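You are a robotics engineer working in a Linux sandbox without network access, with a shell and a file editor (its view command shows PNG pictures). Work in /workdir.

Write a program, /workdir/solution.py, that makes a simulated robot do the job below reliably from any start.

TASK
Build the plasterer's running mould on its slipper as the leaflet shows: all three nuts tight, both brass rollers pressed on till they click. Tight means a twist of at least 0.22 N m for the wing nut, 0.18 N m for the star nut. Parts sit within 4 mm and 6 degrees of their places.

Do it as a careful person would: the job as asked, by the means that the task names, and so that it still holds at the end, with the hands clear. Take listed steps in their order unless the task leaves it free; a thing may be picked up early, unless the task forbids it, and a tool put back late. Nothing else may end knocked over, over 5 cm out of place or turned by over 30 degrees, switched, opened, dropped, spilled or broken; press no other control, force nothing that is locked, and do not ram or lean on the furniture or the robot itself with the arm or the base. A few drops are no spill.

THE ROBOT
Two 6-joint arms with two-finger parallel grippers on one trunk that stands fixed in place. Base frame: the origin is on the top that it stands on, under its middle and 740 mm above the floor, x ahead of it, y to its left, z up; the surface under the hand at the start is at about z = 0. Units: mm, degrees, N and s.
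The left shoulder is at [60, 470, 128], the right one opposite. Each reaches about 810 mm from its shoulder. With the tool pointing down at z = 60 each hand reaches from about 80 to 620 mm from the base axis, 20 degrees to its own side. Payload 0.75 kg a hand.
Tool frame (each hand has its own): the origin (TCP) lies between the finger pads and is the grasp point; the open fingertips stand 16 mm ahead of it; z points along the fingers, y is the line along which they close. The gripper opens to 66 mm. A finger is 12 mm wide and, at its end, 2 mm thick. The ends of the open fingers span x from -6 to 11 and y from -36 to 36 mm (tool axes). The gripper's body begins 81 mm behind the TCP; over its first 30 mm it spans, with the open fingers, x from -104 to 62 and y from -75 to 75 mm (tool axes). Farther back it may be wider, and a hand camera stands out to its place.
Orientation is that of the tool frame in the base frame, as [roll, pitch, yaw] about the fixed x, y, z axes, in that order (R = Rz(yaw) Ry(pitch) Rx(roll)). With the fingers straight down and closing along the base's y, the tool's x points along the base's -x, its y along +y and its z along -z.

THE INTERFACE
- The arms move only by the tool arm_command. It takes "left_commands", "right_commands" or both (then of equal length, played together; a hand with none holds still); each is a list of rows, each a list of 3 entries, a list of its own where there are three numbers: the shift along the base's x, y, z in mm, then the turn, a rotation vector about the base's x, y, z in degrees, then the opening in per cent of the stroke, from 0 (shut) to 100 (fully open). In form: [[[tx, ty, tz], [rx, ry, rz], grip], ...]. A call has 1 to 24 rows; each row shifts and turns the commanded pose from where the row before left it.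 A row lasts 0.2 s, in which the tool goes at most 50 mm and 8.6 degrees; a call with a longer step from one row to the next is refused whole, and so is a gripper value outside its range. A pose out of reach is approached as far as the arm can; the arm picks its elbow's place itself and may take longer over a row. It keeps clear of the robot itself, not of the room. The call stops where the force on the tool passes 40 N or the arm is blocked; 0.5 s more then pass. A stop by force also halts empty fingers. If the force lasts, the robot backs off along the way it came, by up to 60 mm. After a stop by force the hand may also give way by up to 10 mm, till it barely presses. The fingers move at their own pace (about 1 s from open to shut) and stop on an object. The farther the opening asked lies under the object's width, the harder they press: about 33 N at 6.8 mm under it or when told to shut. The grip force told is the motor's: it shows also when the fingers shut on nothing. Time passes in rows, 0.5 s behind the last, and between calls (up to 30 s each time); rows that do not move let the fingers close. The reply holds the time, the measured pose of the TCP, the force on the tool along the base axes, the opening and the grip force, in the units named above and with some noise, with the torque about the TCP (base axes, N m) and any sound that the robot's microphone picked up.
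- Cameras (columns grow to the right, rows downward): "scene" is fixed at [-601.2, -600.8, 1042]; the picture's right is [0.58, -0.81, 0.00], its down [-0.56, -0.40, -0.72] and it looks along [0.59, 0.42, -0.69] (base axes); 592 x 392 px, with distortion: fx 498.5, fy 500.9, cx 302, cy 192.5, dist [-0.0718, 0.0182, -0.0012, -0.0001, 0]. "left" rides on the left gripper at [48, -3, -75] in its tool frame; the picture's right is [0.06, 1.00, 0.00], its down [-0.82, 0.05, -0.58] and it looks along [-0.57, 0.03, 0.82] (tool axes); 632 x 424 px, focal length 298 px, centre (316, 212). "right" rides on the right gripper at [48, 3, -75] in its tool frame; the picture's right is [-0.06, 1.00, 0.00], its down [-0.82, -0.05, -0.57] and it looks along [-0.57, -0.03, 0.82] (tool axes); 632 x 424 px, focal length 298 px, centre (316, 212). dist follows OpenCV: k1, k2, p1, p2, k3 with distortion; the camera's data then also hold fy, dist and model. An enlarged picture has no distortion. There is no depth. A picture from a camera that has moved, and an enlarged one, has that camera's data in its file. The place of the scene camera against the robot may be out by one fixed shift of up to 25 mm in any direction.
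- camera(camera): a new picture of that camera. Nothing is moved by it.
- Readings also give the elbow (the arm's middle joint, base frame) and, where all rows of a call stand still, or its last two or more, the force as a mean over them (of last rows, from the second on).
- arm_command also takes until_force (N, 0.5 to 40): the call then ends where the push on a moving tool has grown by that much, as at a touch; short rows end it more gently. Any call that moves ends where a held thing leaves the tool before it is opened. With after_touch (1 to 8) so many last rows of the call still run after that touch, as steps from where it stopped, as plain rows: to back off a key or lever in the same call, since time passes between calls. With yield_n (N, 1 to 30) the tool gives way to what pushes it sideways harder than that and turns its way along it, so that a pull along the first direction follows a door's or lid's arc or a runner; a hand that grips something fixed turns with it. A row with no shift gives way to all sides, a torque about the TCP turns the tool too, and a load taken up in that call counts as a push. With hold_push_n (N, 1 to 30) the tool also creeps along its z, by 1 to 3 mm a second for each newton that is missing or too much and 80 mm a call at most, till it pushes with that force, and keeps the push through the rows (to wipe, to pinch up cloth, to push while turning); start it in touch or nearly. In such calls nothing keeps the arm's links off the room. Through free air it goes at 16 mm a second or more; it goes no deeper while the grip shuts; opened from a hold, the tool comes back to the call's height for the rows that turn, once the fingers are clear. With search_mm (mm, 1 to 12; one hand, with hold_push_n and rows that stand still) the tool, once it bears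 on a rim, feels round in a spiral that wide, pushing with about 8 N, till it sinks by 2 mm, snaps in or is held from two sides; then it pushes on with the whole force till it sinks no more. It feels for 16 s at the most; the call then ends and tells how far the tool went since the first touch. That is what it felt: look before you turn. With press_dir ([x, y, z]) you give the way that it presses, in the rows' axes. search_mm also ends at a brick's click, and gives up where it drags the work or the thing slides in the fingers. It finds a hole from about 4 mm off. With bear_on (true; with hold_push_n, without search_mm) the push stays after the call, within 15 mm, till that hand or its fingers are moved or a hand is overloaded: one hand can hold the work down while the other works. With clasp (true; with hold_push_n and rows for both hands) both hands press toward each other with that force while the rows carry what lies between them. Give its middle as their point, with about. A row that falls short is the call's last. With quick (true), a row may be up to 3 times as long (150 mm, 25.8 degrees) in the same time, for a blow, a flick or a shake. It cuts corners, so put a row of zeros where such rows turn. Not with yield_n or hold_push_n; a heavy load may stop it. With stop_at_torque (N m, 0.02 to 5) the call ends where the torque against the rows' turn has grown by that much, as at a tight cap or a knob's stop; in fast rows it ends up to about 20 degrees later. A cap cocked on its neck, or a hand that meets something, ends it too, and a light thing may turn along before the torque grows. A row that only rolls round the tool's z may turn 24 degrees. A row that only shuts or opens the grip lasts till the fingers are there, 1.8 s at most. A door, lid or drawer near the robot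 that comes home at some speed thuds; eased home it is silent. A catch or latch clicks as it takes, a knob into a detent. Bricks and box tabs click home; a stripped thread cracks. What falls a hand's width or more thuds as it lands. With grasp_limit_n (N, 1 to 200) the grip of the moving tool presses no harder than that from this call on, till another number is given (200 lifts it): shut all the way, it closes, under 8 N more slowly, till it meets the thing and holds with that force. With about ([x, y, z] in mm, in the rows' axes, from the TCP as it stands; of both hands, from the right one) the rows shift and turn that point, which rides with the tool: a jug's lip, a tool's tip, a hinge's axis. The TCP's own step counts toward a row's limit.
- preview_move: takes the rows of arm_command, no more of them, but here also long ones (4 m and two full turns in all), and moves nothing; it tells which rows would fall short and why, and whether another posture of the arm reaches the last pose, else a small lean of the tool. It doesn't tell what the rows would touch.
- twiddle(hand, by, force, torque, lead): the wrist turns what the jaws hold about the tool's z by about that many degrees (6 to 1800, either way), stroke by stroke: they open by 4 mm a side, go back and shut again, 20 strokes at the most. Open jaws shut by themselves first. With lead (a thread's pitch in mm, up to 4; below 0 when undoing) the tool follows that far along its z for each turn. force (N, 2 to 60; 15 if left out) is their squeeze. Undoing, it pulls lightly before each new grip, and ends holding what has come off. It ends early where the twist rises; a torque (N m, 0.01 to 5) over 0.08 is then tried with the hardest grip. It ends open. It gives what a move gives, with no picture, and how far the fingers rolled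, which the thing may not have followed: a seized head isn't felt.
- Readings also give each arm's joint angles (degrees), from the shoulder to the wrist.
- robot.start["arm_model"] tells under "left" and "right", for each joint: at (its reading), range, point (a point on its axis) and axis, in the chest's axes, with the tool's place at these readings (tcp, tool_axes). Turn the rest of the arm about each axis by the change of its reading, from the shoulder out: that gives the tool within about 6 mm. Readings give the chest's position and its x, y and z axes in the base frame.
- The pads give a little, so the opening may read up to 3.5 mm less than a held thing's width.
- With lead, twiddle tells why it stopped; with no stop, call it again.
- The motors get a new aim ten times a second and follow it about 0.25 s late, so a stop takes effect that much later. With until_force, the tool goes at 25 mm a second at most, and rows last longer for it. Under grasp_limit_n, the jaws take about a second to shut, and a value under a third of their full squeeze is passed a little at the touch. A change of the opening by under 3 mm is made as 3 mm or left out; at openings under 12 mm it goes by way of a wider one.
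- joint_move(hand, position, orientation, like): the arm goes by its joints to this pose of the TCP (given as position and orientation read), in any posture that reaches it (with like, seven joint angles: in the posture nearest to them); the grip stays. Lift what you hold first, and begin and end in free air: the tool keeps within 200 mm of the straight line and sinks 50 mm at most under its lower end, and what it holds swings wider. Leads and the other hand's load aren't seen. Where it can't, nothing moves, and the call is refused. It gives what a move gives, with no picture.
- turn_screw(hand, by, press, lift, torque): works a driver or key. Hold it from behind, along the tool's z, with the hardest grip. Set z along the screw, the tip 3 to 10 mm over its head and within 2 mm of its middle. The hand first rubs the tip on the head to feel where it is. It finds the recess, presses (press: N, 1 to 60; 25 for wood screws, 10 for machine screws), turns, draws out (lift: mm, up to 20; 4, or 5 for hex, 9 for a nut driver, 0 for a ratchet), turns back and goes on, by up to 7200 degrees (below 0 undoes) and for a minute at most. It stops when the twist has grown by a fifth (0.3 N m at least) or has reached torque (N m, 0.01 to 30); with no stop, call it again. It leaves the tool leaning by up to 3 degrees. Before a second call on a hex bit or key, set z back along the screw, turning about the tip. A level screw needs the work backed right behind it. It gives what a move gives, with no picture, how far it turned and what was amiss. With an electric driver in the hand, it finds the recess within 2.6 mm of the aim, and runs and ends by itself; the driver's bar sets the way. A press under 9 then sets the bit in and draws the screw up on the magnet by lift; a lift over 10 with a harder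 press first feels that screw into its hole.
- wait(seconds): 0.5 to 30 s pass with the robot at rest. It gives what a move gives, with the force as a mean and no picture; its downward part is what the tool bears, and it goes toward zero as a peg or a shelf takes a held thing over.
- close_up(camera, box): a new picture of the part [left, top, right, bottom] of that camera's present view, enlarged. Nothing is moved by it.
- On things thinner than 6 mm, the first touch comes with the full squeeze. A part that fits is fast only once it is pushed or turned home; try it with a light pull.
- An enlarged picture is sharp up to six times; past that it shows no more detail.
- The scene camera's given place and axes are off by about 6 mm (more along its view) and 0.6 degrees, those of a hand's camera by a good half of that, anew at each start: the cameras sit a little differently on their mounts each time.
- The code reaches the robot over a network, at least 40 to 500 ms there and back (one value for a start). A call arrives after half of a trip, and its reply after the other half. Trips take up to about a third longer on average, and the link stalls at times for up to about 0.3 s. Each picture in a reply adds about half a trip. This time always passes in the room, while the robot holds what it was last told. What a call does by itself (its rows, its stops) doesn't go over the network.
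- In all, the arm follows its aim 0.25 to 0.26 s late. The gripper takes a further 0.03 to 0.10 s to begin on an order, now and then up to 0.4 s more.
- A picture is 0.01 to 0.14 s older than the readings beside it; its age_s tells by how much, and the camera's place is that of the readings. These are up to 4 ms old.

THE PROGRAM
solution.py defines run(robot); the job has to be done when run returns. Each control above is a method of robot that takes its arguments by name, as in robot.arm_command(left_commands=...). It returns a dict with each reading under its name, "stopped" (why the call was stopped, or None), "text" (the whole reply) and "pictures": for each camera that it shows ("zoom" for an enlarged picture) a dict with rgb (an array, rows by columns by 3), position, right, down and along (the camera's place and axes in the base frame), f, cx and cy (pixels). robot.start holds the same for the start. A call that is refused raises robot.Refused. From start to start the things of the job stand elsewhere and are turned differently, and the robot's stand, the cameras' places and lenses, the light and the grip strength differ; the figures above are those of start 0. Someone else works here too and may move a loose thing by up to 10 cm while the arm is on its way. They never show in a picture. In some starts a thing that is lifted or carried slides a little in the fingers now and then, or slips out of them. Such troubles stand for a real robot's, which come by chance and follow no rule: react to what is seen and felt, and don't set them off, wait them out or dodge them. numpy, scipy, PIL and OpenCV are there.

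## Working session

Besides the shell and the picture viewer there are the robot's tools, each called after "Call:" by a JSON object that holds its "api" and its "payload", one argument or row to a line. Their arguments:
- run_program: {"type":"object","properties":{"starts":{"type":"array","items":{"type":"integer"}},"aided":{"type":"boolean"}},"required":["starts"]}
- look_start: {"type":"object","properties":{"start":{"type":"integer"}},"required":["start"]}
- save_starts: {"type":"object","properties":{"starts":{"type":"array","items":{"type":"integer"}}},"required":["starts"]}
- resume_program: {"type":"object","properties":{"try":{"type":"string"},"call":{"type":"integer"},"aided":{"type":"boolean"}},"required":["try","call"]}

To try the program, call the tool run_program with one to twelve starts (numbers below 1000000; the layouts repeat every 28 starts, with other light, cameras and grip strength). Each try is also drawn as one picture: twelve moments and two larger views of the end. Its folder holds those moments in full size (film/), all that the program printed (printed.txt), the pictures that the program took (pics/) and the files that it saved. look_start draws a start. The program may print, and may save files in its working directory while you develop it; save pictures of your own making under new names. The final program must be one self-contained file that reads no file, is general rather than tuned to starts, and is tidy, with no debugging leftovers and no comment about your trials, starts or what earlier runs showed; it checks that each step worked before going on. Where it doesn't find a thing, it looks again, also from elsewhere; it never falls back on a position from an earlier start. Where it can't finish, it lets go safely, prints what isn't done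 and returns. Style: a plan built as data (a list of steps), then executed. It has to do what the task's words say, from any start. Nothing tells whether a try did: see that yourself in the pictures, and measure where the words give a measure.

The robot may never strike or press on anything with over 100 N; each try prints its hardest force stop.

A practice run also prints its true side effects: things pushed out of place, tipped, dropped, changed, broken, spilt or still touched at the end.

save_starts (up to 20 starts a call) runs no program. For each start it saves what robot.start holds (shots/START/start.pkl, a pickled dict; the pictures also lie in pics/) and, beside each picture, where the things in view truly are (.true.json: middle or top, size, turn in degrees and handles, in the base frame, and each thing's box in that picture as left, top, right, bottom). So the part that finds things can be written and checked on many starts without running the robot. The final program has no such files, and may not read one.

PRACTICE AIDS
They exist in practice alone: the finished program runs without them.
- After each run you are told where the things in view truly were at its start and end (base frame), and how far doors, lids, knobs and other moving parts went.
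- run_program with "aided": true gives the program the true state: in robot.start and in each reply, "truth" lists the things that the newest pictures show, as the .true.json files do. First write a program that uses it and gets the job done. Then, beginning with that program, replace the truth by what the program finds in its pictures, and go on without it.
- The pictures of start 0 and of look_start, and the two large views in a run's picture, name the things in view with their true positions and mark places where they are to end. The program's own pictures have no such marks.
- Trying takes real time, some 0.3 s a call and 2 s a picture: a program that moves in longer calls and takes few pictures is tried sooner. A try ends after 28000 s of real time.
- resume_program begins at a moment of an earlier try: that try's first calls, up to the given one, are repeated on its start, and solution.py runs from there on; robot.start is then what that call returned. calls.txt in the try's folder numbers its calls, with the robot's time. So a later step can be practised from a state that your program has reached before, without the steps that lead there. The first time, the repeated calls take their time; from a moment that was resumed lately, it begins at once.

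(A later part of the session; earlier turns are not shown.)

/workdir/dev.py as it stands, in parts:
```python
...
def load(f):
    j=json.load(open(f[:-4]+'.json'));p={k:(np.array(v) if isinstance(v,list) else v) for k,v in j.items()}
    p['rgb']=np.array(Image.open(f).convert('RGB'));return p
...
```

```bash
cd /workdir && cat mk.sh lg.sh off.py exp1.py exp3.py t3.py; ls runs shots shots/0 shots/0/pics; cat shots/0/pics/*scene.true.json | head -c 3500
```

```text
#!/bin/bash
# mk.sh [extra files]: build solution.py from the parts
cd /workdir; cat src/*.py "$@" > solution.py; python3 -m py_compile solution.py && python3 -m pyflakes solution.py 2>/dev/null | head
#!/bin/bash
# lg.sh run [all]: the log without the good fits
python3 - "$@" <<'P'
import sys,re
import numpy as np
for l in open('/workdir/runs/%s/log.txt'%sys.argv[1]):
    m=re.match(r'\[(\d+).*fit \d+ (\w+) (.*) q ([\d.]+) n (\d+) step \[(.*?)\] sd \[(.*?)\]',l)
    if m and len(sys.argv)<3:
        st=np.array(m[6].split(),float);sd=np.array(m[7].split(),float)
        if float(m[4])>=.7 and (np.abs(st)<2.5*sd+.15).all(): continue
    print(re.sub(r' +',' ',l.rstrip())[:200])
P
# offline helpers: exec(open('off.py').read())
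import os,glob,json,pickle,sys
os.environ['OMP_NUM_THREADS']='1'
exec(''.join(open(f).read() for f in sorted(glob.glob('/workdir/src/*.py'))))
from PIL import Image
np.set_printoptions(precision=2, suppress=True, linewidth=200)
rng=np.random.default_rng(0)
def load_pic(path):
    d=json.load(open(path[:-4]+'.json'));d['rgb']=np.array(Image.open(path).convert('RGB'));return Picture(d)
def run_pics(run):
    calls=[int(l.split()[0]) for l in open(run+'/calls.txt') if l.split()[-1] in('camera','close_up')]
    files=[f for f in sorted(glob.glob(run+'/pics/*.png')) if not os.path.basename(f).startswith('000')]
    return dict(zip(calls[-len(files):],files))
def others_of(f):
    op,links=f['arm2']
    return [(SHAPES[n],T) for n,T in f['others']]+[(finger_shape(op),links[0]),(HAND,links[0]),(LINK,links[1]),(LINK,links[2]),TRUNK,(finger_shape(f['opening']),f['tool'])]
def overlay(pic,cam,body,others,im=None):
    im=pic.rgb.copy() if im is None else im
    o=Outline(pic,cam,body,others,5)
    if len(o.points):
        off,w=find_edges(pic,o,3)
        for p,a,b in zip(o.pixels,off,w): cv2.circle(im,tuple(int(v) for v in np.round(p*8)),7,(0,255,255) if b>.25 and abs(a)<1.2 else (255,0,255),-1,cv2.LINE_AA,3)
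    return im
_m = sys.modules['devmod'] = type(sys)('devmod')
for _k, _v in list(globals().items()):
    if isinstance(_v, type) and _v.__module__ == __name__: setattr(_m, _k, _v)
def log(*a): print(*a)
def load_ck(path):
    obj,n=pickle.load(open(path,'rb'));cell=obj if isinstance(obj,Cell) else obj.cell
    for t in cell.things: t.solids=SHAPES[t.name]
    for a in cell.arms: a.fingers.solids = finger_shape(a.opening)
    return obj
Cell.reaches=lambda s,a,T: True
def truth_cell(s):
    class Rb: start=pickle.load(open(f'/workdir/shots/{s}/start.pkl','rb'))
    c=Cell(Rb);d=json.load(open(f'/workdir/shots/{s}/pics/000_scene.true.json'))['things']
    src=open('/workdir/devhooks.py').read();exec(src[src.index('def from_truth'):src.index('def checkpoint')],globals());from_truth(c,d);return c
def run(robot):
    robot=Counted(robot);t0=time.time()
    c=Cell(robot);from_truth(c,robot.start['truth']);L,R=c.arms
    S,K=c.one('slipper'),c.one('stock')
    try:
        for A in c.arms:
            log(A.side,'mount',step_of(inv(A.mount)@A.camera.local))
            for k in range(2):
                c.go_and_see(A,at(S.pose,[[0,100*A.sign*(1-k),22]]),260,slopes=(55,70),liking=lambda r:(r[0] if k else -r[0])*1.)
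                c.look(A,[S]+[t for t in c.things if t is not S and t.name!='leaflet']);log('err',A.errors)
            c.park(A)
        checkpoint(c,'seen')
        # accuracy of positioning
        for A in c.arms:
            for i in range(3):
                T=pose(at(S.pose,[42,107*A.sign,100]),downward(-90*A.sign+20*i))
                c.travel(A,moved(T,Z*40));log('travel miss',T[:3,3]+Z*40-A.pose[:3,3])
                for d in (25,0,0,0,0):
                    A.line(moved(T,Z*d));log('  miss',T[:3,3]+Z*d-A.pose[:3,3],turn_of(T[:3,:3]@A.pose[:3,:3].T))
                c.look(A,[S])
                A.line(moved(T,Z*-15));log('  down miss',T[:3,3]-Z*15-A.pose[:3,3]);A.line(moved(T,Z*40))
            # stiffness
            A.set_grip(0);T=pose(at(S.pose,[0,70*A.sign,22+15.5]),downward(-90*A.sign))
            c.travel(A,moved(T,Z*40));A.settle(moved(T,Z*10));c.look(A,[S]);T=pose(at(S.pose,[0,70*A.sign,22+15.5]),downward(-90*A.sign))
            for d in (4,2,0,-2,-4,-7,-10,-15,-20,-10,0,5):
                r=A.follow([A.joints(moved(T,Z*d))],free=d>0);r=A.pause(2);log('press',d,A.pose[:3,3]-T[:3,3],r[A.side+'_force'])
                if d in(-2,-20): c.look(A,[S])
            A.line(moved(T,Z*50));A.set_grip(OPEN);c.park(A)
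    except Exception: log(traceback.format_exc())
    finish();print('real',time.time()-t0)
def run(robot):
    robot=Counted(robot);t0=time.time()
    c=Cell(robot);L,R=c.arms;rng=np.random.default_rng(3)
    try:
      for A in c.arms:
        for i in range(9):
            while 1:
                d=rng.uniform(200,570);a=rng.uniform(10,70) if d<400 else rng.uniform(55,72)
                axes=downward(rng.uniform(0,360),rng.uniform(-45,45)*(i%3>0))
                T=pose((A.shoulder+turn(Z*-A.sign*a)@X*d+axes[:,2]*200)*(1,1,0)+Z*rng.uniform(200,220),axes);q=A.joints(T)
                if joint_room(q)>3 and q[2]>35 and T[0,3]>110 and T[0,3]<330 and at(T,HAND_SKIN)[:,0].max()<400 and c.room(A,[q],c.around(A)).min()>24: break
            A.follow([A.q-np.eye(6)[1]*8,q-np.eye(6)[1]*8,q])
            for k in range(8):
                A.line(moved(T,rng.normal(size=3)*(1.5 if k%2 else 5)*(k<6)))
                if k==7: A.follow([A.q]);A.follow([A.q])
        A.follow([A.q-np.eye(6)[1]*8,A.joints(c.home(A))])
    except Exception: log(traceback.format_exc())
    finish()
exec(open('off.py').read())
import time
for s in range(14):
    c=truth_cell(s);H=Hands(c);L,R=c.arms;S=c.one('slipper');S.local=flat(208,-5)
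    for k in ('brace','stock','template'):
        for t in c.all(k): t.known=False
    out=[]
    for kind,A,goal in (('washer',R,flat(250,-112,55.6)),('wing nut',R,flat(250,-112,60.6)),('star nut',L,flat(220,-5,148)),('roller',L,flat(158,110,22))):
        for t in c.all(kind):
            if not t.known: out.append(kind[:4]+' ?');continue
            t0=time.time();M=H.moves(A,t,t.pose,[goal@flat(0,0,0,a) for a in ALL_ROUND])
            if not M: out.append('%s NONE(%d,%d) %.0fs'%(kind[:4],*t.pose[:2,3],time.time()-t0));continue
            m=M[0];T=t.pose@m.grip.pose
            out.append('%s c%.1f l%d sp%d o%d %.0fs'%(kind[:4],m.cost,tilt_of(T),A.spare(A.joints(T),m.opening),m.opening-m.grip.width,time.time()-t0))
    print(s,' | '.join(out),flush=True)
runs:
002_start0
003_start2
004_start2
005_start2
006_start0
006_start10
006_start2
007_start2
007_start5
007_start9
008_start0
009_start2
010_start2
011_start2
012_start2
013_start2
014_start2
015_start2
016_start2
017_start10
017_start3
017_start5
018_start2
019_start2
020_start2
021_start2
022_start2
023_start2
024_start2
025_start2
026_start2

shots:
0
1
10
11
12
13
2
3
4
5
6
7
8
9

shots/0:
pics
start.pkl

shots/0/pics:
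000_left.json
000_left.png
000_left.true.json
000_right.json
000_right.png
000_right.true.json
000_scene.json
000_scene.png
000_scene.true.json
{"time_s": 0.0, "things": [{"name": "mould slipper", "centre": [146.0, 2.0, 27.0], "size": [280.0, 116.0, 53.0], "yaw": -84.0, "tilt": 0, "foot_top_z": [0.0, 53.0], "box": [235, 191, 341, 260]}, {"name": "mould stock", "centre": [215.0, 195.0, 83.0], "size": [18.0, 110.0, 158.0], "yaw": -90.0, "tilt": 0, "foot_top_z": [4.0, 162.0], "box": [232, 138, 264, 192]}, {"name": "zinc template", "centre": [161.0, 314.0, 89.0], "size": [21.0, 81.0, 149.0], "yaw": -90.0, "tilt": 0, "foot_top_z": [14.0, 163.0], "box": [201, 136, 221, 186]}, {"name": "mould brace", "centre": [152.0, -267.0, 48.0], "size": [112.0, 28.0, 95.0], "yaw": -66.0, "tilt": 0, "foot_top_z": [0.0, 95.0], "box": [350, 241, 394, 279]}, {"name": "thick washer", "centre": [15.0, -275.0, 16.0], "size": [21.0, 21.0, 5.0], "yaw": -93.0, "tilt": 32, "foot_top_z": [7.0, 25.0], "box": [342, 301, 351, 310]}, {"name": "mould brace", "centre": [380.0, -300.0, 48.0], "size": [112.0, 28.0, 95.0], "yaw": -133.0, "tilt": 0, "foot_top_z": [0.0, 95.0], "box": [411, 186, 435, 240]}, {"name": "thick washer", "centre": [12.0, -340.0, 21.0], "size": [21.0, 21.0, 5.0], "yaw": -90.0, "tilt": 0, "foot_top_z": [18.0, 23.0], "box": [364, 315, 374, 324]}, {"name": "wing nut", "centre": [68.0, -249.0, 20.0], "size": [42.0, 15.0, 23.0], "yaw": -59.0, "tilt": 0, "foot_top_z": [8.0, 31.0], "box": [341, 282, 357, 290]}, {"name": "guide roller", "centre": [69.0, 199.0, 9.0], "size": [24.0, 24.0, 18.0], "yaw": -110.0, "tilt": 0, "foot_top_z": [0.0, 18.0], "box": [212, 206, 221, 216]}, {"name": "wing nut", "centre": [77.0, -338.0, 20.0], "size": [42.0, 15.0, 23.0], "yaw": -109.0, "tilt": 0, "foot_top_z": [8.0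, 31.0], "box": [376, 292, 389, 306]}, {"name": "guide roller", "centre": [32.0, 148.0, 9.0], "size": [24.0, 24.0, 18.0], "yaw": -111.0, "tilt": 0, "foot_top_z": [0.0, 18.0], "box": [217, 222, 226, 232]}, {"name": "star nut", "centre": [31.0, 327.0, 15.0], "size": [34.0, 29.0, 29.0], "yaw": -90.0, "tilt": 0, "foot_top_z": [0.0, 29.0], "box": [169, 192, 181, 204]}, {"name": "masking tape roll", "centre": [510.0, 450.0, 18.0], "size": [96.0, 96.0, 36.0], "yaw": -90.0, "tilt": 0, "foot_top_z": [0.0, 36.0], "box": [235, 96, 263, 120]}, {"name": "leaflet", "centre": [418.0, 27.0, 133.0], "size": [420.0, 193.0, 265.0], "yaw": -98.0, "tilt": 0, "foot_top_z": [0.0, 265.0], "box": [265, 66, 411, 222]}]}
```

View /workdir/start0/pics/000_scene.png

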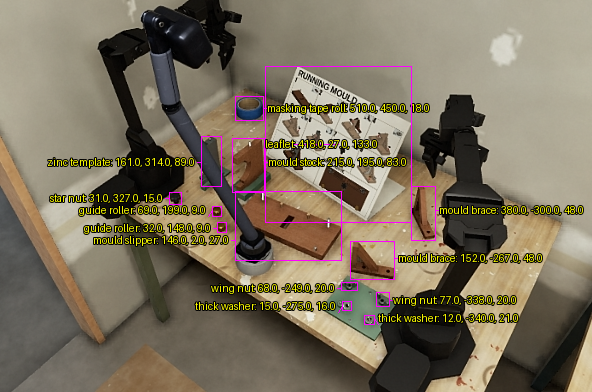

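```bash
cd /workdir && ls runs/010_start2 runs/012_start2 runs/020_start2 old; for r in 010 011 012 020 021 024; do f=$(ls runs/${r}_start2/*.py 2>/dev/null | head -1); echo "== $r $f"; [ -n "$f" ] && sed -n '/^def run(robot)/,$p' $f; done
```

```text
old:
a_geom.py
b_shapes.py
c_sight.py

runs/010_start2:
calls.txt
ck_0018.pkl
film
film.png
fits.pkl
log.txt
ov
pics
printed.txt
solution.py

runs/012_start2:
calls.txt
ck_0078.pkl
ck_0116.pkl
film
film.png
fits.pkl
log.txt
ov
pics
printed.txt
solution.py

runs/020_start2:
calls.txt
ck_0150.pkl
ck_0165.pkl
film
film.png
fits.pkl
log.txt
moves.pkl
ov
pics
printed.txt
solution.py
== 010 runs/010_start2/solution.py
def run(robot):
    robot=Counted(robot);t0=time.time()
    c=Cell(robot);from_truth(c,robot.start['truth']);L,R=c.arms
    S,K=c.one('slipper'),c.one('stock')
    try:
        for A in c.arms:
            log(A.side,'mount',step_of(inv(A.mount)@A.camera.local))
            for k in range(2):
                c.go_and_see(A,at(S.pose,[[0,100*A.sign*(1-k),22]]),260,slopes=(55,70),liking=lambda r:(r[0] if k else -r[0])*1.)
                c.look(A,[S]+[t for t in c.things if t is not S and t.name!='leaflet']);log('err',A.errors)
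            c.park(A)
        checkpoint(c,'seen')
        # accuracy of positioning
        for A in c.arms:
            for i in range(3):
                T=pose(at(S.pose,[42,107*A.sign,100]),downward(-90*A.sign+20*i))
                c.travel(A,moved(T,Z*40));log('travel miss',T[:3,3]+Z*40-A.pose[:3,3])
                for d in (25,0,0,0,0):
                    A.line(moved(T,Z*d));log('  miss',T[:3,3]+Z*d-A.pose[:3,3],turn_of(T[:3,:3]@A.pose[:3,:3].T))
                c.look(A,[S])
                A.line(moved(T,Z*-15));log('  down miss',T[:3,3]-Z*15-A.pose[:3,3]);A.line(moved(T,Z*40))
            # stiffness
            A.set_grip(0);T=pose(at(S.pose,[0,70*A.sign,22+15.5]),downward(-90*A.sign))
            c.travel(A,moved(T,Z*40));A.settle(moved(T,Z*10));c.look(A,[S]);T=pose(at(S.pose,[0,70*A.sign,22+15.5]),downward(-90*A.sign))
            for d in (4,2,0,-2,-4,-7,-10,-15,-20,-10,0,5):
                r=A.follow([A.joints(moved(T,Z*d))],free=d>0);r=A.pause(2);log('press',d,A.pose[:3,3]-T[:3,3],r[A.side+'_force'])
                if d in(-2,-20): c.look(A,[S])
            A.line(moved(T,Z*50));A.set_grip(OPEN);c.park(A)
    except Exception: log(traceback.format_exc())
    finish();print('real',time.time()-t0)
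== 011 runs/011_start2/solution.py
def run(robot):
    robot=Counted(robot);t0=time.time()
    c=restore(robot,'/workdir/runs/010_start2/ck_0018.pkl');L,R=c.arms;H=Hands(c)
    S,K=c.one('slipper'),c.one('stock')
    try:
        A=L;goal=flat(208,-5,0,0)
        m=H.choose(A,S,S.pose,[goal]);log('move',step_of(m.grip.pose),m.opening)
        top=H.take(A,S,m);log('opening',A.opening)
        A.line(H.tool_for(A,goal),pace=8,free=False);A.pause(2)
        S.loosen((1,1,.3,.3,.3,5));c.look(A,[S]);log('slipper',step_of(S.pose))
        A.line(H.tool_for(A,goal),pace=8,free=False);A.pause(2)
        S.loosen((1,1,.3,.3,.3,2));c.look(A,[S]);log('slipper',step_of(S.pose))
        A.set_grip(42);T=S.pose;S.put(None,flat(T[0,3],T[1,3],0,heading_of(T)),(2,2,.1,.05,.05,2));A.load=None
        H.lift(A,70);c.look(A,[S,K]);log('slipper',step_of(S.pose))
        checkpoint(c,'centred')
        goal=lambda:S.pose@flat(0,0,22)
        m=H.choose(A,K,K.pose,[goal()]);log('move',step_of(m.grip.pose),m.opening)
        H.take(A,K,m);log('opening',A.opening);H.lift(A,45);c.look(A,[K,c.one('socket')]);log('in hand',step_of(K.local@m.grip.pose))
        c.travel(A,H.tool_for(A,moved(goal(),Z*45)));A.pause(1);c.look(A,[S,K]);
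        A.settle(H.tool_for(A,moved(goal(),Z*24)));c.look(A,[S,K],at(goal(),[[-60,0,0],[60,0,0],[0,0,60]]))
        checkpoint(c,'stock over')
        c.go_and_see(R,at(goal(),[[-30,0,0],[30,0,0],[0,0,10]]),200,slopes=(25,40));c.look(R,[S,K]);c.look(R,[S,K],at(goal(),[[-60,0,0],[60,0,0],[0,0,60]]))
        A.settle(H.tool_for(A,moved(goal(),Z*21)),.6,point=at(K.local,[0,0,-18]));log('before',step_of(inv(goal())@K.pose))
        for d in (10,0,-4):
            r=A.line(H.tool_for(A,moved(goal(),Z*d)),pace=5,free=False);log('down',d,step_of(inv(goal())@K.pose),r['left_force'])
        K.loosen((.5,.5,1,1,1,1));S.loosen((1,1,0,0,0,.5));c.look(R,[S,K]);log('seen',step_of(inv(goal())@K.pose))
        A.set_grip(32);K.put(S,goal(),(.3,.3,.5,.3,.3,.5));A.load=None;H.lift(A,60);c.look(R,[S,K]);log('seated',step_of(K.local))
        c.park(R);c.park(L);checkpoint(c,'stock in')
    except Exception: log(traceback.format_exc())
    finish();print('real',time.time()-t0)
== 012 runs/012_start2/solution.py
def run(robot):
    robot=Counted(robot);t0=time.time()
    c=restore(robot,'/workdir/runs/011_start2/ck_0042.pkl');L,R=c.arms;H=Hands(c)
    S,K=c.one('slipper'),c.one('stock')
    def fit(A,t,local,entry,mouth,side,turns,rise):
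        goals=[S.pose@local@flat(0,0,0,a) for a in turns]
        m=H.choose(A,t,t.pose,goals);log('move',t.name,step_of(m.grip.pose),m.opening)
        loc=inv(S.pose)@m.goal
        H.take(A,t,m);log('opening',A.opening);H.lift(A,rise);H.watch(A,t);log('in hand',step_of(inv(m.grip.pose)@inv(t.local)))
        h=H.seat(A,lambda:S.pose@loc,entry,mouth,side)
        H.let_go(A,S,S.pose@loc,(.4,.4,1.5,.5,.5,.5));S.loosen((.5,.5,0,0,0,.3));H.watch(A,t,S);log('seated',step_of(inv(loc)@t.local))
        checkpoint(c,t.name)
    try:
        fit(L,K,flat(0,0,22),18,(0,0,-18),(0,0,0),[0],40);c.park(L)
        fit(R,c.all('brace')[0],flat(42,-65.8,22),31,(0,-41,0),(0,-10,0),[0],30)
        fit(R,c.all('washer')[0],flat(42,-107,33.6),19.4,(0,0,0),(0,0,0),ALL_ROUND,30)
        t=c.all('wing nut')[0];loc=flat(42,-107,38.6)
        goals=[S.pose@loc@flat(0,0,0,a) for a in ALL_ROUND]
        m=H.choose(R,t,t.pose,[flat(250,-250,0,a) for a in ALL_ROUND]);log('move',t.name,step_of(m.grip.pose),m.opening)
        H.take(R,t,m);log('opening',R.opening);H.lift(R,30);H.watch(R,t)
        checkpoint(c,'wing held')
    except Exception: log(traceback.format_exc())
    finish();print('real',time.time()-t0)
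== 020 runs/020_start2/solution.py
def run(robot):
    robot=Counted(robot);t0=time.time()
    c=restore(robot,'/workdir/runs/012_start2/ck_0116.pkl');L,R=c.arms;H=Hands(c)
    S,K=c.one('slipper'),c.one('stock')
    def fit(A,t,local,entry,mouth,side,turns,rise):
        goals=[S.pose@local@flat(0,0,0,a) for a in turns]
        m=H.choose(A,t,t.pose,goals);log('move',t.name,step_of(m.grip.pose),m.opening)
        loc=inv(S.pose)@m.goal
        H.take(A,t,m);log('opening',A.opening);H.lift(A,rise);H.watch(A,t);log('in hand',step_of(inv(m.grip.pose)@inv(t.local)))
        h=H.seat(A,lambda:S.pose@loc,entry,mouth,side)
        H.let_go(A,S,S.pose@loc,(.4,.4,1.5,.5,.5,.5));S.loosen((.5,.5,0,0,0,.3));H.watch(A,t,S);log('seated',step_of(inv(loc)@t.local))
        checkpoint(c,t.name)
    try:
        c.one('tray').put(None,flat(40,-300),(1,1,.1,.05,.05,.3));[(setattr(A,'short',False),A.forget_aim()) for A in c.arms]
        #fit(L,K,flat(0,0,22),18,(0,0,-18),(0,0,0),[0],40);c.park(L)
        c.all('brace')[0].local=flat(42,-65.8,22)#fit(R,c.all('brace')[0],flat(42,-65.8,22),31,(0,-41,0),(0,-10,0),[0],30)
        fit(R,c.all('washer')[0],flat(42,-107,33.6),19.4,(0,0,0),(0,0,0),ALL_ROUND,30)
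        t=c.all('wing nut')[0];loc=flat(42,-107,38.6)
        goals=[S.pose@loc@flat(0,0,0,a) for a in ALL_ROUND]
        m=H.choose(R,t,t.pose,[flat(250,-250,0,a) for a in ALL_ROUND]);log('move',t.name,step_of(m.grip.pose),m.opening)
        H.take(R,t,m);log('opening',R.opening);H.lift(R,30);H.watch(R,t)
        checkpoint(c,'wing held')
        g=m.grip;ok=[T for T in goals if H.strain(R,T@g.pose)<9];log('lean',tilt_of(g.pose),len(ok))
        spot=m.goal
        c.travel(R,H.tool_for(R,moved(spot,Z*25)));R.line(H.tool_for(R,moved(spot,Z*4)));H.lower(R,spot,3);H.let_go(R,None,spot,(1,1,.1,.05,.05,3));H.watch(R,t)
        GRIPS['wing nut']=low_grips(2.0, 15, (90, 270), [0])
        m=H.choose(R,t,t.pose,goals,suits=lambda T:abs(wrap(bearing(-T[:3,0])-70))<8);log('move',t.name,step_of(m.grip.pose),m.opening)
        loc=inv(S.pose)@m.goal
        H.take(R,t,m);log('opening',R.opening);H.lift(R,30);H.watch(R,t);log('in hand',step_of(inv(m.grip.pose)@inv(t.local)))
        checkpoint(c,'wing upright')
        try: H.seat(R,lambda:S.pose@loc,14.4,(0,0,0),(0,0,0))
        except Trouble: pass
        checkpoint(c,'wing on')
        c.go_and_see(L,at(S.pose@loc,[[0,0,0],[0,0,30]]),160,slopes=(25,40));c.look(L,[S,t]);c.look(L,[t],at(S.pose@loc,[[0,0,-10],[0,0,50]]))
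        checkpoint(c,'observer')
    except Exception: log(traceback.format_exc())
    finish();print('real',time.time()-t0)
== 021 runs/021_start2/solution.py
def run(robot):
    robot=Counted(robot);t0=time.time()
    c=restore(robot,'/workdir/runs/020_start2/ck_0165.pkl');L,R=c.arms;H=Hands(c)
    S,K=c.one('slipper'),c.one('stock')
    try:
        c.all('washer')[0].local=flat(42,-107,34)
        t=c.all('wing nut')[0];loc=flat(42,-107,39)
        g=inv(t.local);best=min((H.strain(R,S.pose@loc@flat(0,0,0,a)@g)+H.crowding(R,S.pose@loc@flat(0,0,10,a)@g,24,above(c.around(R,t),45),45),a) for a in ALL_ROUND);log(best)
        loc=loc@flat(0,0,0,best[1])
        H.seat(R,lambda:S.pose@loc,14,(0,0,0))
        checkpoint(c,'wing on')
        pts=at(S.pose@loc,[[0,0,-10],[0,0,50]])
        T=pose(at(S.pose,[-120,-150,110]),downward(10,-25))
        log(c.go_and_see(L,at(S.pose@loc,[[0,0,0],[0,0,30]]),170,slopes=(15,25,40)));show(c,L,'all');show(c,L,'z',pts)
        checkpoint(c,'observer')
        r=R.pause(3);log(r['right_force'])
        for F in (3,6):
            q=R.q.copy();r=R.follow([q],free=False,push=R.strain(-Z*F,PADS)+np.sign(R.strain(-Z,PADS))*give(q)[1]*(0,1,1,0,0,0));r=R.pause(3);log(F,r['right_force'],step_of(inv(S.pose@loc)@t.pose));show(c,L,'z',pts)
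        R.follow([R.q],free=False);R.set_grip(26);show(c,L,'z',pts);show(c,R,'z',pts)
    except Exception: log(traceback.format_exc())
    finish();print('real',time.time()-t0)
== 024 runs/024_start2/solution.py
def run(robot):
    robot=Counted(robot);t0=time.time()
    c=restore(robot,'/workdir/runs/023_start2/ck_0286.pkl');L,R=c.arms;H=Hands(c)
    S,K=c.one('slipper'),c.one('stock');A=R
    try:
        t=c.all('wing nut')[0]
        def tool(head):
            return pose(at(S.pose,(42,-107,t.local[2,3]+20)),S.pose[:3,:3]@downward(head))
        def head(): return heading_of(t.local)+90
        def back():
            A.set_grip(52);start=95-(95-head())%180;A.roll(A.joints(tool(start))[5]-A.q[5]);c.look(A,[S,t],at(t.pose,SKINS[t.name]));log('nut',step_of(t.local)[:3],heading_of(t.local),'S',S.pose[:2,3])
            A.settle(tool(head()+180*round((start-head())/180)),1.,tries=3);A.bear(0*Z);A.set_grip(0);log('grip',A.opening,'q6',A.q[5])
        for k in range(4):
            back();q0=A.q.copy();by=min(164-A.q[5],183)
            r=A.roll(by,12,stop_at_torque=.12)
            d=A.q[5]-q0[5];log('turned',A.q-q0,'tq',r['right_torque'],r['right_force'],r['left_force'])
            t.local=moved(t.local@flat(0,0,0,-d),-Z*d/288);t.loosen((0,0,.1,0,0,5));S.loosen((.7,.7,0,0,0,.3))
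            if r['stopped']: break
        L.bear(-12*Z);A.bear(0*Z)
        checkpoint(c,'stop')
        for k in range(30):
            A.roll(2.5);r=A.pause(2);log('%.2f lag %.2f'%(A.q[5]-q0[5],A.aim[5]-A.q[5]),'tq',r['right_torque'],A.opening,r['left_force'])
            if k%4==0: show(c,A,'z',at(t.pose,SKINS[t.name]))
            if A.q[5]>168 or r['right_torque'][2]>1.2: break
    except Exception: log(traceback.format_exc())
    finish();print('real',time.time()-t0)
```

```bash
cd /workdir && cat lay.py | head -40; python3 - <<'P'
import json
for s in range(14):
    d=json.load(open(f'/workdir/shots/{s}/pics/000_scene.true.json'))['things']
    print(s,' '.join('%s(%d,%d,%d|%d%s)'%(t['name'].split()[-1][:4] if 'nut' not in t['name'] else t['name'][:4],*t['centre'],t['yaw']+90,'/%d'%t['tilt'] if t['tilt'] else '') for t in d if t['name'] not in('mould stock','zinc template','masking tape roll')))
P
```

```text
exec(open('/workdir/dev2.py').read())
def need(p,sg,lim=75.5):
    n=np.array([np.sin(np.radians(lim)),sg*np.cos(np.radians(lim))]);d=-n@(np.array(p[:2])-(60,sg*470))
    return int(round(np.degrees(np.arcsin(np.clip(d/205,-1,1)))))
im=np.full((2*460,7*260,3),255,np.uint8)
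for s in range(14):
    tr=json.load(open(f'shots/{s}/pics/000_scene.true.json'))['things'];o=f'{s:2d} '
    P=lambda x,y:(int((s%7)*260+(x+60)*.45),int((s//7)*460+(500-y)*.45))
    for t in tr:
        n=t['name'];c=t['centre'];h=t['yaw']+90
        T=flat(c[0],c[1],0,t['yaw']);a,b=t['size'][0]/2,t['size'][1]/2
        cv2.polylines(im,[np.array([P(*at(T,[i*a,j*b,0])[:2]) for i,j in((1,1),(1,-1),(-1,-1),(-1,1))])],True,(255,0,0) if 'roller' in n else (0,0,0))
        if 'slipper' in n:
            S=flat(c[0],c[1],0,h);o+=f"slip {c[0]:.0f},{c[1]:.0f},{h:.0f} star R{need(at(S,[12,0,0]),-1)} L{need(at(S,[12,0,0]),1)} studs R{need(at(S,[42,-107,0]),-1)} L{need(at(S,[42,107,0]),1)} pins R{need(at(S,[-50,-115,0]),-1)} L{need(at(S,[-50,115,0]),1)} | "
        if 'roller' in n or 'star' in n: o+=f"{n[:2]} {c[0]:.0f},{c[1]:.0f}:{need(c,1)} "
        if 'leaflet' in n: o+=f"lf {c[0]:.0f},{c[1]:.0f},{h:.0f}"
    cv2.circle(im,P(0,0),20,(0,0,255));cv2.putText(im,str(s),P(-40,470),0,.6,(0,0,0))
    for sg in(1,-1): cv2.line(im,P(60,sg*470),P(60+600*.25,sg*(470-600*.968)),(0,200,0));cv2.circle(im,P(60,sg*470),45,(0,0,255))
    print(o)
Image.fromarray(im).save('v/a.png')
0 slip(146,2,27|6) brac(152,-267,48|24) wash(15,-275,16|-3/32) brac(380,-300,48|-43) wash(12,-340,21|0) wing(68,-249,20|31) roll(69,199,9|-20) wing(77,-338,20|-19) roll(32,148,9|-21) star(31,327,15|0) leaf(418,27,133|-8)
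1 slip(178,-1,27|-20) brac(200,-229,48|-6) wash(12,-260,21|0) brac(267,-263,48|-12) wash(32,-313,11|-7) wing(63,-256,20|9) roll(43,166,9|-10) wing(80,-323,20|-6) roll(-36,197,9|17) star(67,316,15|-29) leaf(458,-152,133|12)
2 slip(212,-24,27|16) brac(177,-349,48|-2) wash(23,-282,11|-11) brac(256,-340,48|-27) wash(16,-320,11|2) wing(81,-267,20|29) roll(136,157,9|2) wing(67,-329,20|-8) roll(-2,285,9|14) star(-5,228,15|27) leaf(485,-46,133|4)
3 slip(159,7,27|-11) brac(172,-272,48|-12) wash(26,-300,11|4) brac(289,-260,48|-2) wash(28,-340,16|2/32) wing(68,-263,20|11) roll(173,240,9|39) wing(65,-340,20|-4) roll(120,224,9|-13) star(37,264,15|35) leaf(478,-107,133|-8)
4 slip(169,-57,27|-14) brac(187,-315,48|3) wash(27,-289,11|-3) brac(296,-346,48|1) wash(27,-341,16|8/34) wing(70,-267,20|13) roll(115,202,9|-3) wing(83,-328,20|-11) roll(53,220,9|7) star(167,393,15|-11) leaf(486,-107,133|-3)
5 slip(216,-59,27|-6) brac(133,-307,48|10) wash(12,-260,21|0) brac(201,-327,48|-16) wash(15,-323,16|-21/31) wing(80,-251,20|15) roll(101,123,9|-1) wing(61,-337,20|-24) roll(99,267,9|-19) star(12,298,15|-25) leaf(480,-161,133|-5)
6 slip(197,2,27|11) brac(150,-311,48|18) wash(12,-260,21|0) brac(314,-196,48|-1) wash(12,-340,21|0) wing(82,-248,20|22) roll(22,157,9|-15) wing(58,-325,20|-28) roll(76,143,9|-13) star(68,345,15|-18)
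7 slip(156,-38,27|5) brac(150,-349,48|37) wash(12,-279,11|0) brac(241,-349,48|-11) wash(12,-340,21|0) wing(59,-261,20|27) roll(121,198,9|18) wing(72,-341,20|-11) roll(-13,189,9|0) star(41,281,15|18) leaf(449,-73,133|-15)
8 slip(198,-28,27|9) brac(144,-257,48|26) brac(309,-280,48|-11) wash(29,-323,11|-2) wing(59,-254,20|14) roll(-18,130,9|31) wing(75,-326,20|-25) roll(142,264,9|0) star(-37,208,15|-2)
9 slip(137,-26,27|5) brac(144,-322,48|-15) wash(47,-266,11|2) brac(226,-350,48|-23) wash(12,-340,21|0) wing(82,-261,20|5) roll(31,179,9|0) wing(65,-330,20|16) roll(127,255,9|-23) star(5,329,15|14) leaf(475,11,133|5)
10 slip(216,-32,27|15) brac(164,-344,48|12) wash(12,-260,21|0) brac(241,-318,48|0) wash(12,-318,11|2) wing(53,-270,20|24) roll(113,199,9|15) wing(76,-333,20|-12) roll(155,153,9|17) star(113,250,15|12) leaf(458,-107,133|-11)
11 slip(198,6,27|-10) brac(155,-284,48|-12) wash(12,-275,16|3/36) brac(275,-241,48|-18) wash(27,-326,11|6) wing(77,-247,20|20) roll(75,92,9|23) wing(64,-331,20|-7) roll(87,237,9|-10) star(27,252,15|-29) leaf(430,39,133|-3)
12 slip(199,-59,27|9) brac(186,-294,48|14) wash(29,-281,11|-7) brac(317,-322,48|-14) wash(12,-340,21|0) wing(75,-263,20|29) roll(115,124,9|14) wing(62,-334,20|-6) roll(12,208,9|21) star(51,312,15|-15) leaf(445,-7,133|5)
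13 slip(184,-43,27|-2) brac(134,-330,48|6) wash(12,-260,21|0) brac(343,-318,48|11) wash(8,-305,11|-5) wing(51,-260,20|1) roll(7,129,9|-29) wing(66,-346,20|-26) roll(-14,219,9|-20) star(76,209,15|-34)
```

```bash
cd /workdir && cat runs/026_start2/printed.txt | head -30; cat runs/012_start2/log.txt | grep -v " fit " | head -60; grep -h "stopped:" runs/02*/log.txt | grep -v "stopped: None" | cut -c1-300 | head -12; sed -n '/^def run(robot)/,$p' runs/022_start2/solution.py runs/023_start2/solution.py | grep -v "^def \(turn\|pose\)" | head -50
```

```text
real 128.7750735282898
[42 0s] move stock [  18.4    0.   116.    -0.  -173.    -0. ] 32
[54 73s] opening 17.7
[57 74s] in hand [-0.1  0.2  1.1  0.7 -0.9  0.1]
[69 88s]    aligned [-0.4  0.4 21.3  0.1 -0.3 -0.4]
[70 89s]    lower [-0.7 -0.8 13.1 -0.3  0.1  0.1]
[71 90s]    lower [-0.2 -1.5 10.2 -0.4 -0.   0.1]
[72 90s]    lower [ 0.4 -1.7  5.7 -0.3 -0.1  0.1]
[73 91s]    lower [ 0.7 -2.   0.7 -0.2 -0.1  0. ]
[74 92s]    lower [ 0.8 -2.   0.4 -0.2 -0.1  0. ]
[78 95s] seated [-0.  -0.1 -0.3  0.3  0.  -0. ]
[78 95s] CHECKPOINT stock
[79 101s] move brace [   0.    24.8   64.8 -123.7  123.7    7.6] 29.8
[90 112s] opening 15.1
[93 114s] in hand [ 0.6 -0.   0.9 -0.2 -0.5  0.1]
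[105 128s]    aligned [-2.  -0.4 35.6  0.   0.3 -0. ]
[106 129s]    lower [-0.5  0.2 27.9 -0.  -0.1  0.2]
[107 130s]    lower [ 0.   0.8 25.1  0.3 -0.1 -0.2]
[108 131s]    lower [-0.2  1.3 20.6  0.2 -0.1 -0.1]
[109 132s]    lower [ 0.2  1.4 15.1  0.1  0.  -0.1]
[110 132s]    lower [ 0.5  1.6  9.2  0.1 -0.1  0.1]
[111 134s]    lower [ 0.   1.8  2.5  0.1 -0.1  0.1]
[112 134s]    lower [-0.4  2.1  0.2  0.2  0.  -0. ]
[116 138s] seated [-0.2  0.1  1.5 -0.1 -0.  -0.3]
[116 138s] CHECKPOINT brace
[116 138s] Traceback (most recent call last):
  File "solution.py", line 1288, in run
    fit(R,c.all('washer')[0],flat(42,-107,33.6),19.4,(0,0,0),(0,0,0),ALL_ROUND,30)
    ~~~^^^^^^^^^^^^^^^^^^^^^^^^^^^^^^^^^^^^^^^^^^^^^^^^^^^^^^^^^^^^^^^^^^^^^^^^^^^
  File "solution.py", line 1279, in fit
    m=H.choose(A,t,t.pose,goals);log('move',t.name,step_of(m.grip.pose),m.opening)
                                                           ^^^^^^
AttributeError: 'NoneType' object has no attribute 'grip'

[116 138s] {'in_arm_command': 107, 'in_camera': 22} cpu 12
[239 306s] arm_command {'stop_at_torque': 0.12} stopped: stopped in row 8 (right hand): the torque grew by the amount asked; the commanded pose is now the measured one 
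[287 363s] arm_command {'stop_at_torque': 0.1} stopped: stopped in row 12 (right hand): the torque grew by the amount asked; the commanded pose is now the measured one 
[342 408s] arm_command {} stopped: stopped in row 1 (right hand): the held thing left the tool; the commanded pose is now the measured one 
[353 418s] arm_command {} stopped: stopped in row 2 (right hand): the held thing left the tool; the commanded pose is now the measured one 
[294 368s] arm_command {'stop_at_torque': 0.12} stopped: stopped in row 6 (right hand): the torque grew by the amount asked; the commanded pose is now the measured one 
def run(robot):
    robot=Counted(robot);t0=time.time()
    c=restore(robot,'/workdir/runs/021_start2/ck_0180.pkl');L,R=c.arms;H=Hands(c)
    S,K=c.one('slipper'),c.one('stock');A=R
    try:
        t=c.all('wing nut')[0];h=heading_of(inv(S.pose)@t.pose)
        H.let_go(R,S,S.pose@flat(42,-107,46,h),(.3,.3,1,.3,.3,2));H.watch(R,t,S);log('nut',step_of(t.local))
        def tool(head):
            return pose(at(S.pose,(42,-107,t.local[2,3]+21)),S.pose[:3,:3]@downward(head))
        def head(): return heading_of(t.local)+90
        start=78-(78-head())%180;log('start',start)
        A.set_grip(52);c.travel(A,moved(tool(start),Z*25));A.pause();H.watch(A,t,S);A.settle(moved(tool(start),Z*15),1.);A.settle(tool(start))
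        for k in range(16):
            A.set_grip(0);log('grip',A.opening,'q6',A.q[5])
            q0=A.q.copy();by=min(164-A.q[5],183)
            r=roll(A,by,8,stop_at_torque=.12);log('turned',A.q-q0,'tq',r['right_torque'],r['right_force'])
            if r['stopped']: break
            d=A.q[5]-q0[5];t.local=t.local@flat(0,0,0,-d);t.loosen((0,0,.7,0,0,2))
            A.set_grip(52);c.look(A,[S,t],at(t.pose,SKINS[t.name]));log('nut',step_of(t.local)[:3],heading_of(t.local))
            start=78-wrap(78-head(),180);roll(A,A.joints(tool(start))[5]-A.q[5],23);log('back',A.pose[:3,3]-tool(start)[:3,3]);A.settle(tool(start),1.,tries=2)
            if k%3==2: checkpoint(c,'stroke')
        checkpoint(c,'stop')
    except Exception: log(traceback.format_exc())
    finish();print('real',time.time()-t0)
from collections import namedtuple

import cv2
import numpy as np
from scipy.linalg import block_diag
from scipy.spatial.transform import Rotation

X, Y, Z = np.eye(3)


# ---------------------------------------------------------------- geometry

    """Rotation matrix of a rotation vector in degrees."""
    return cv2.Rodrigues(np.radians(np.array(vector, float)))[0]


    """Rotation vector in degrees of a rotation matrix."""
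    return Rotation.from_matrix(matrix).as_rotvec(degrees=True)


    T = np.eye(4)
    T[:3, 3] = place
    if axes is not None:
        T[:3, :3] = axes
    return T
```

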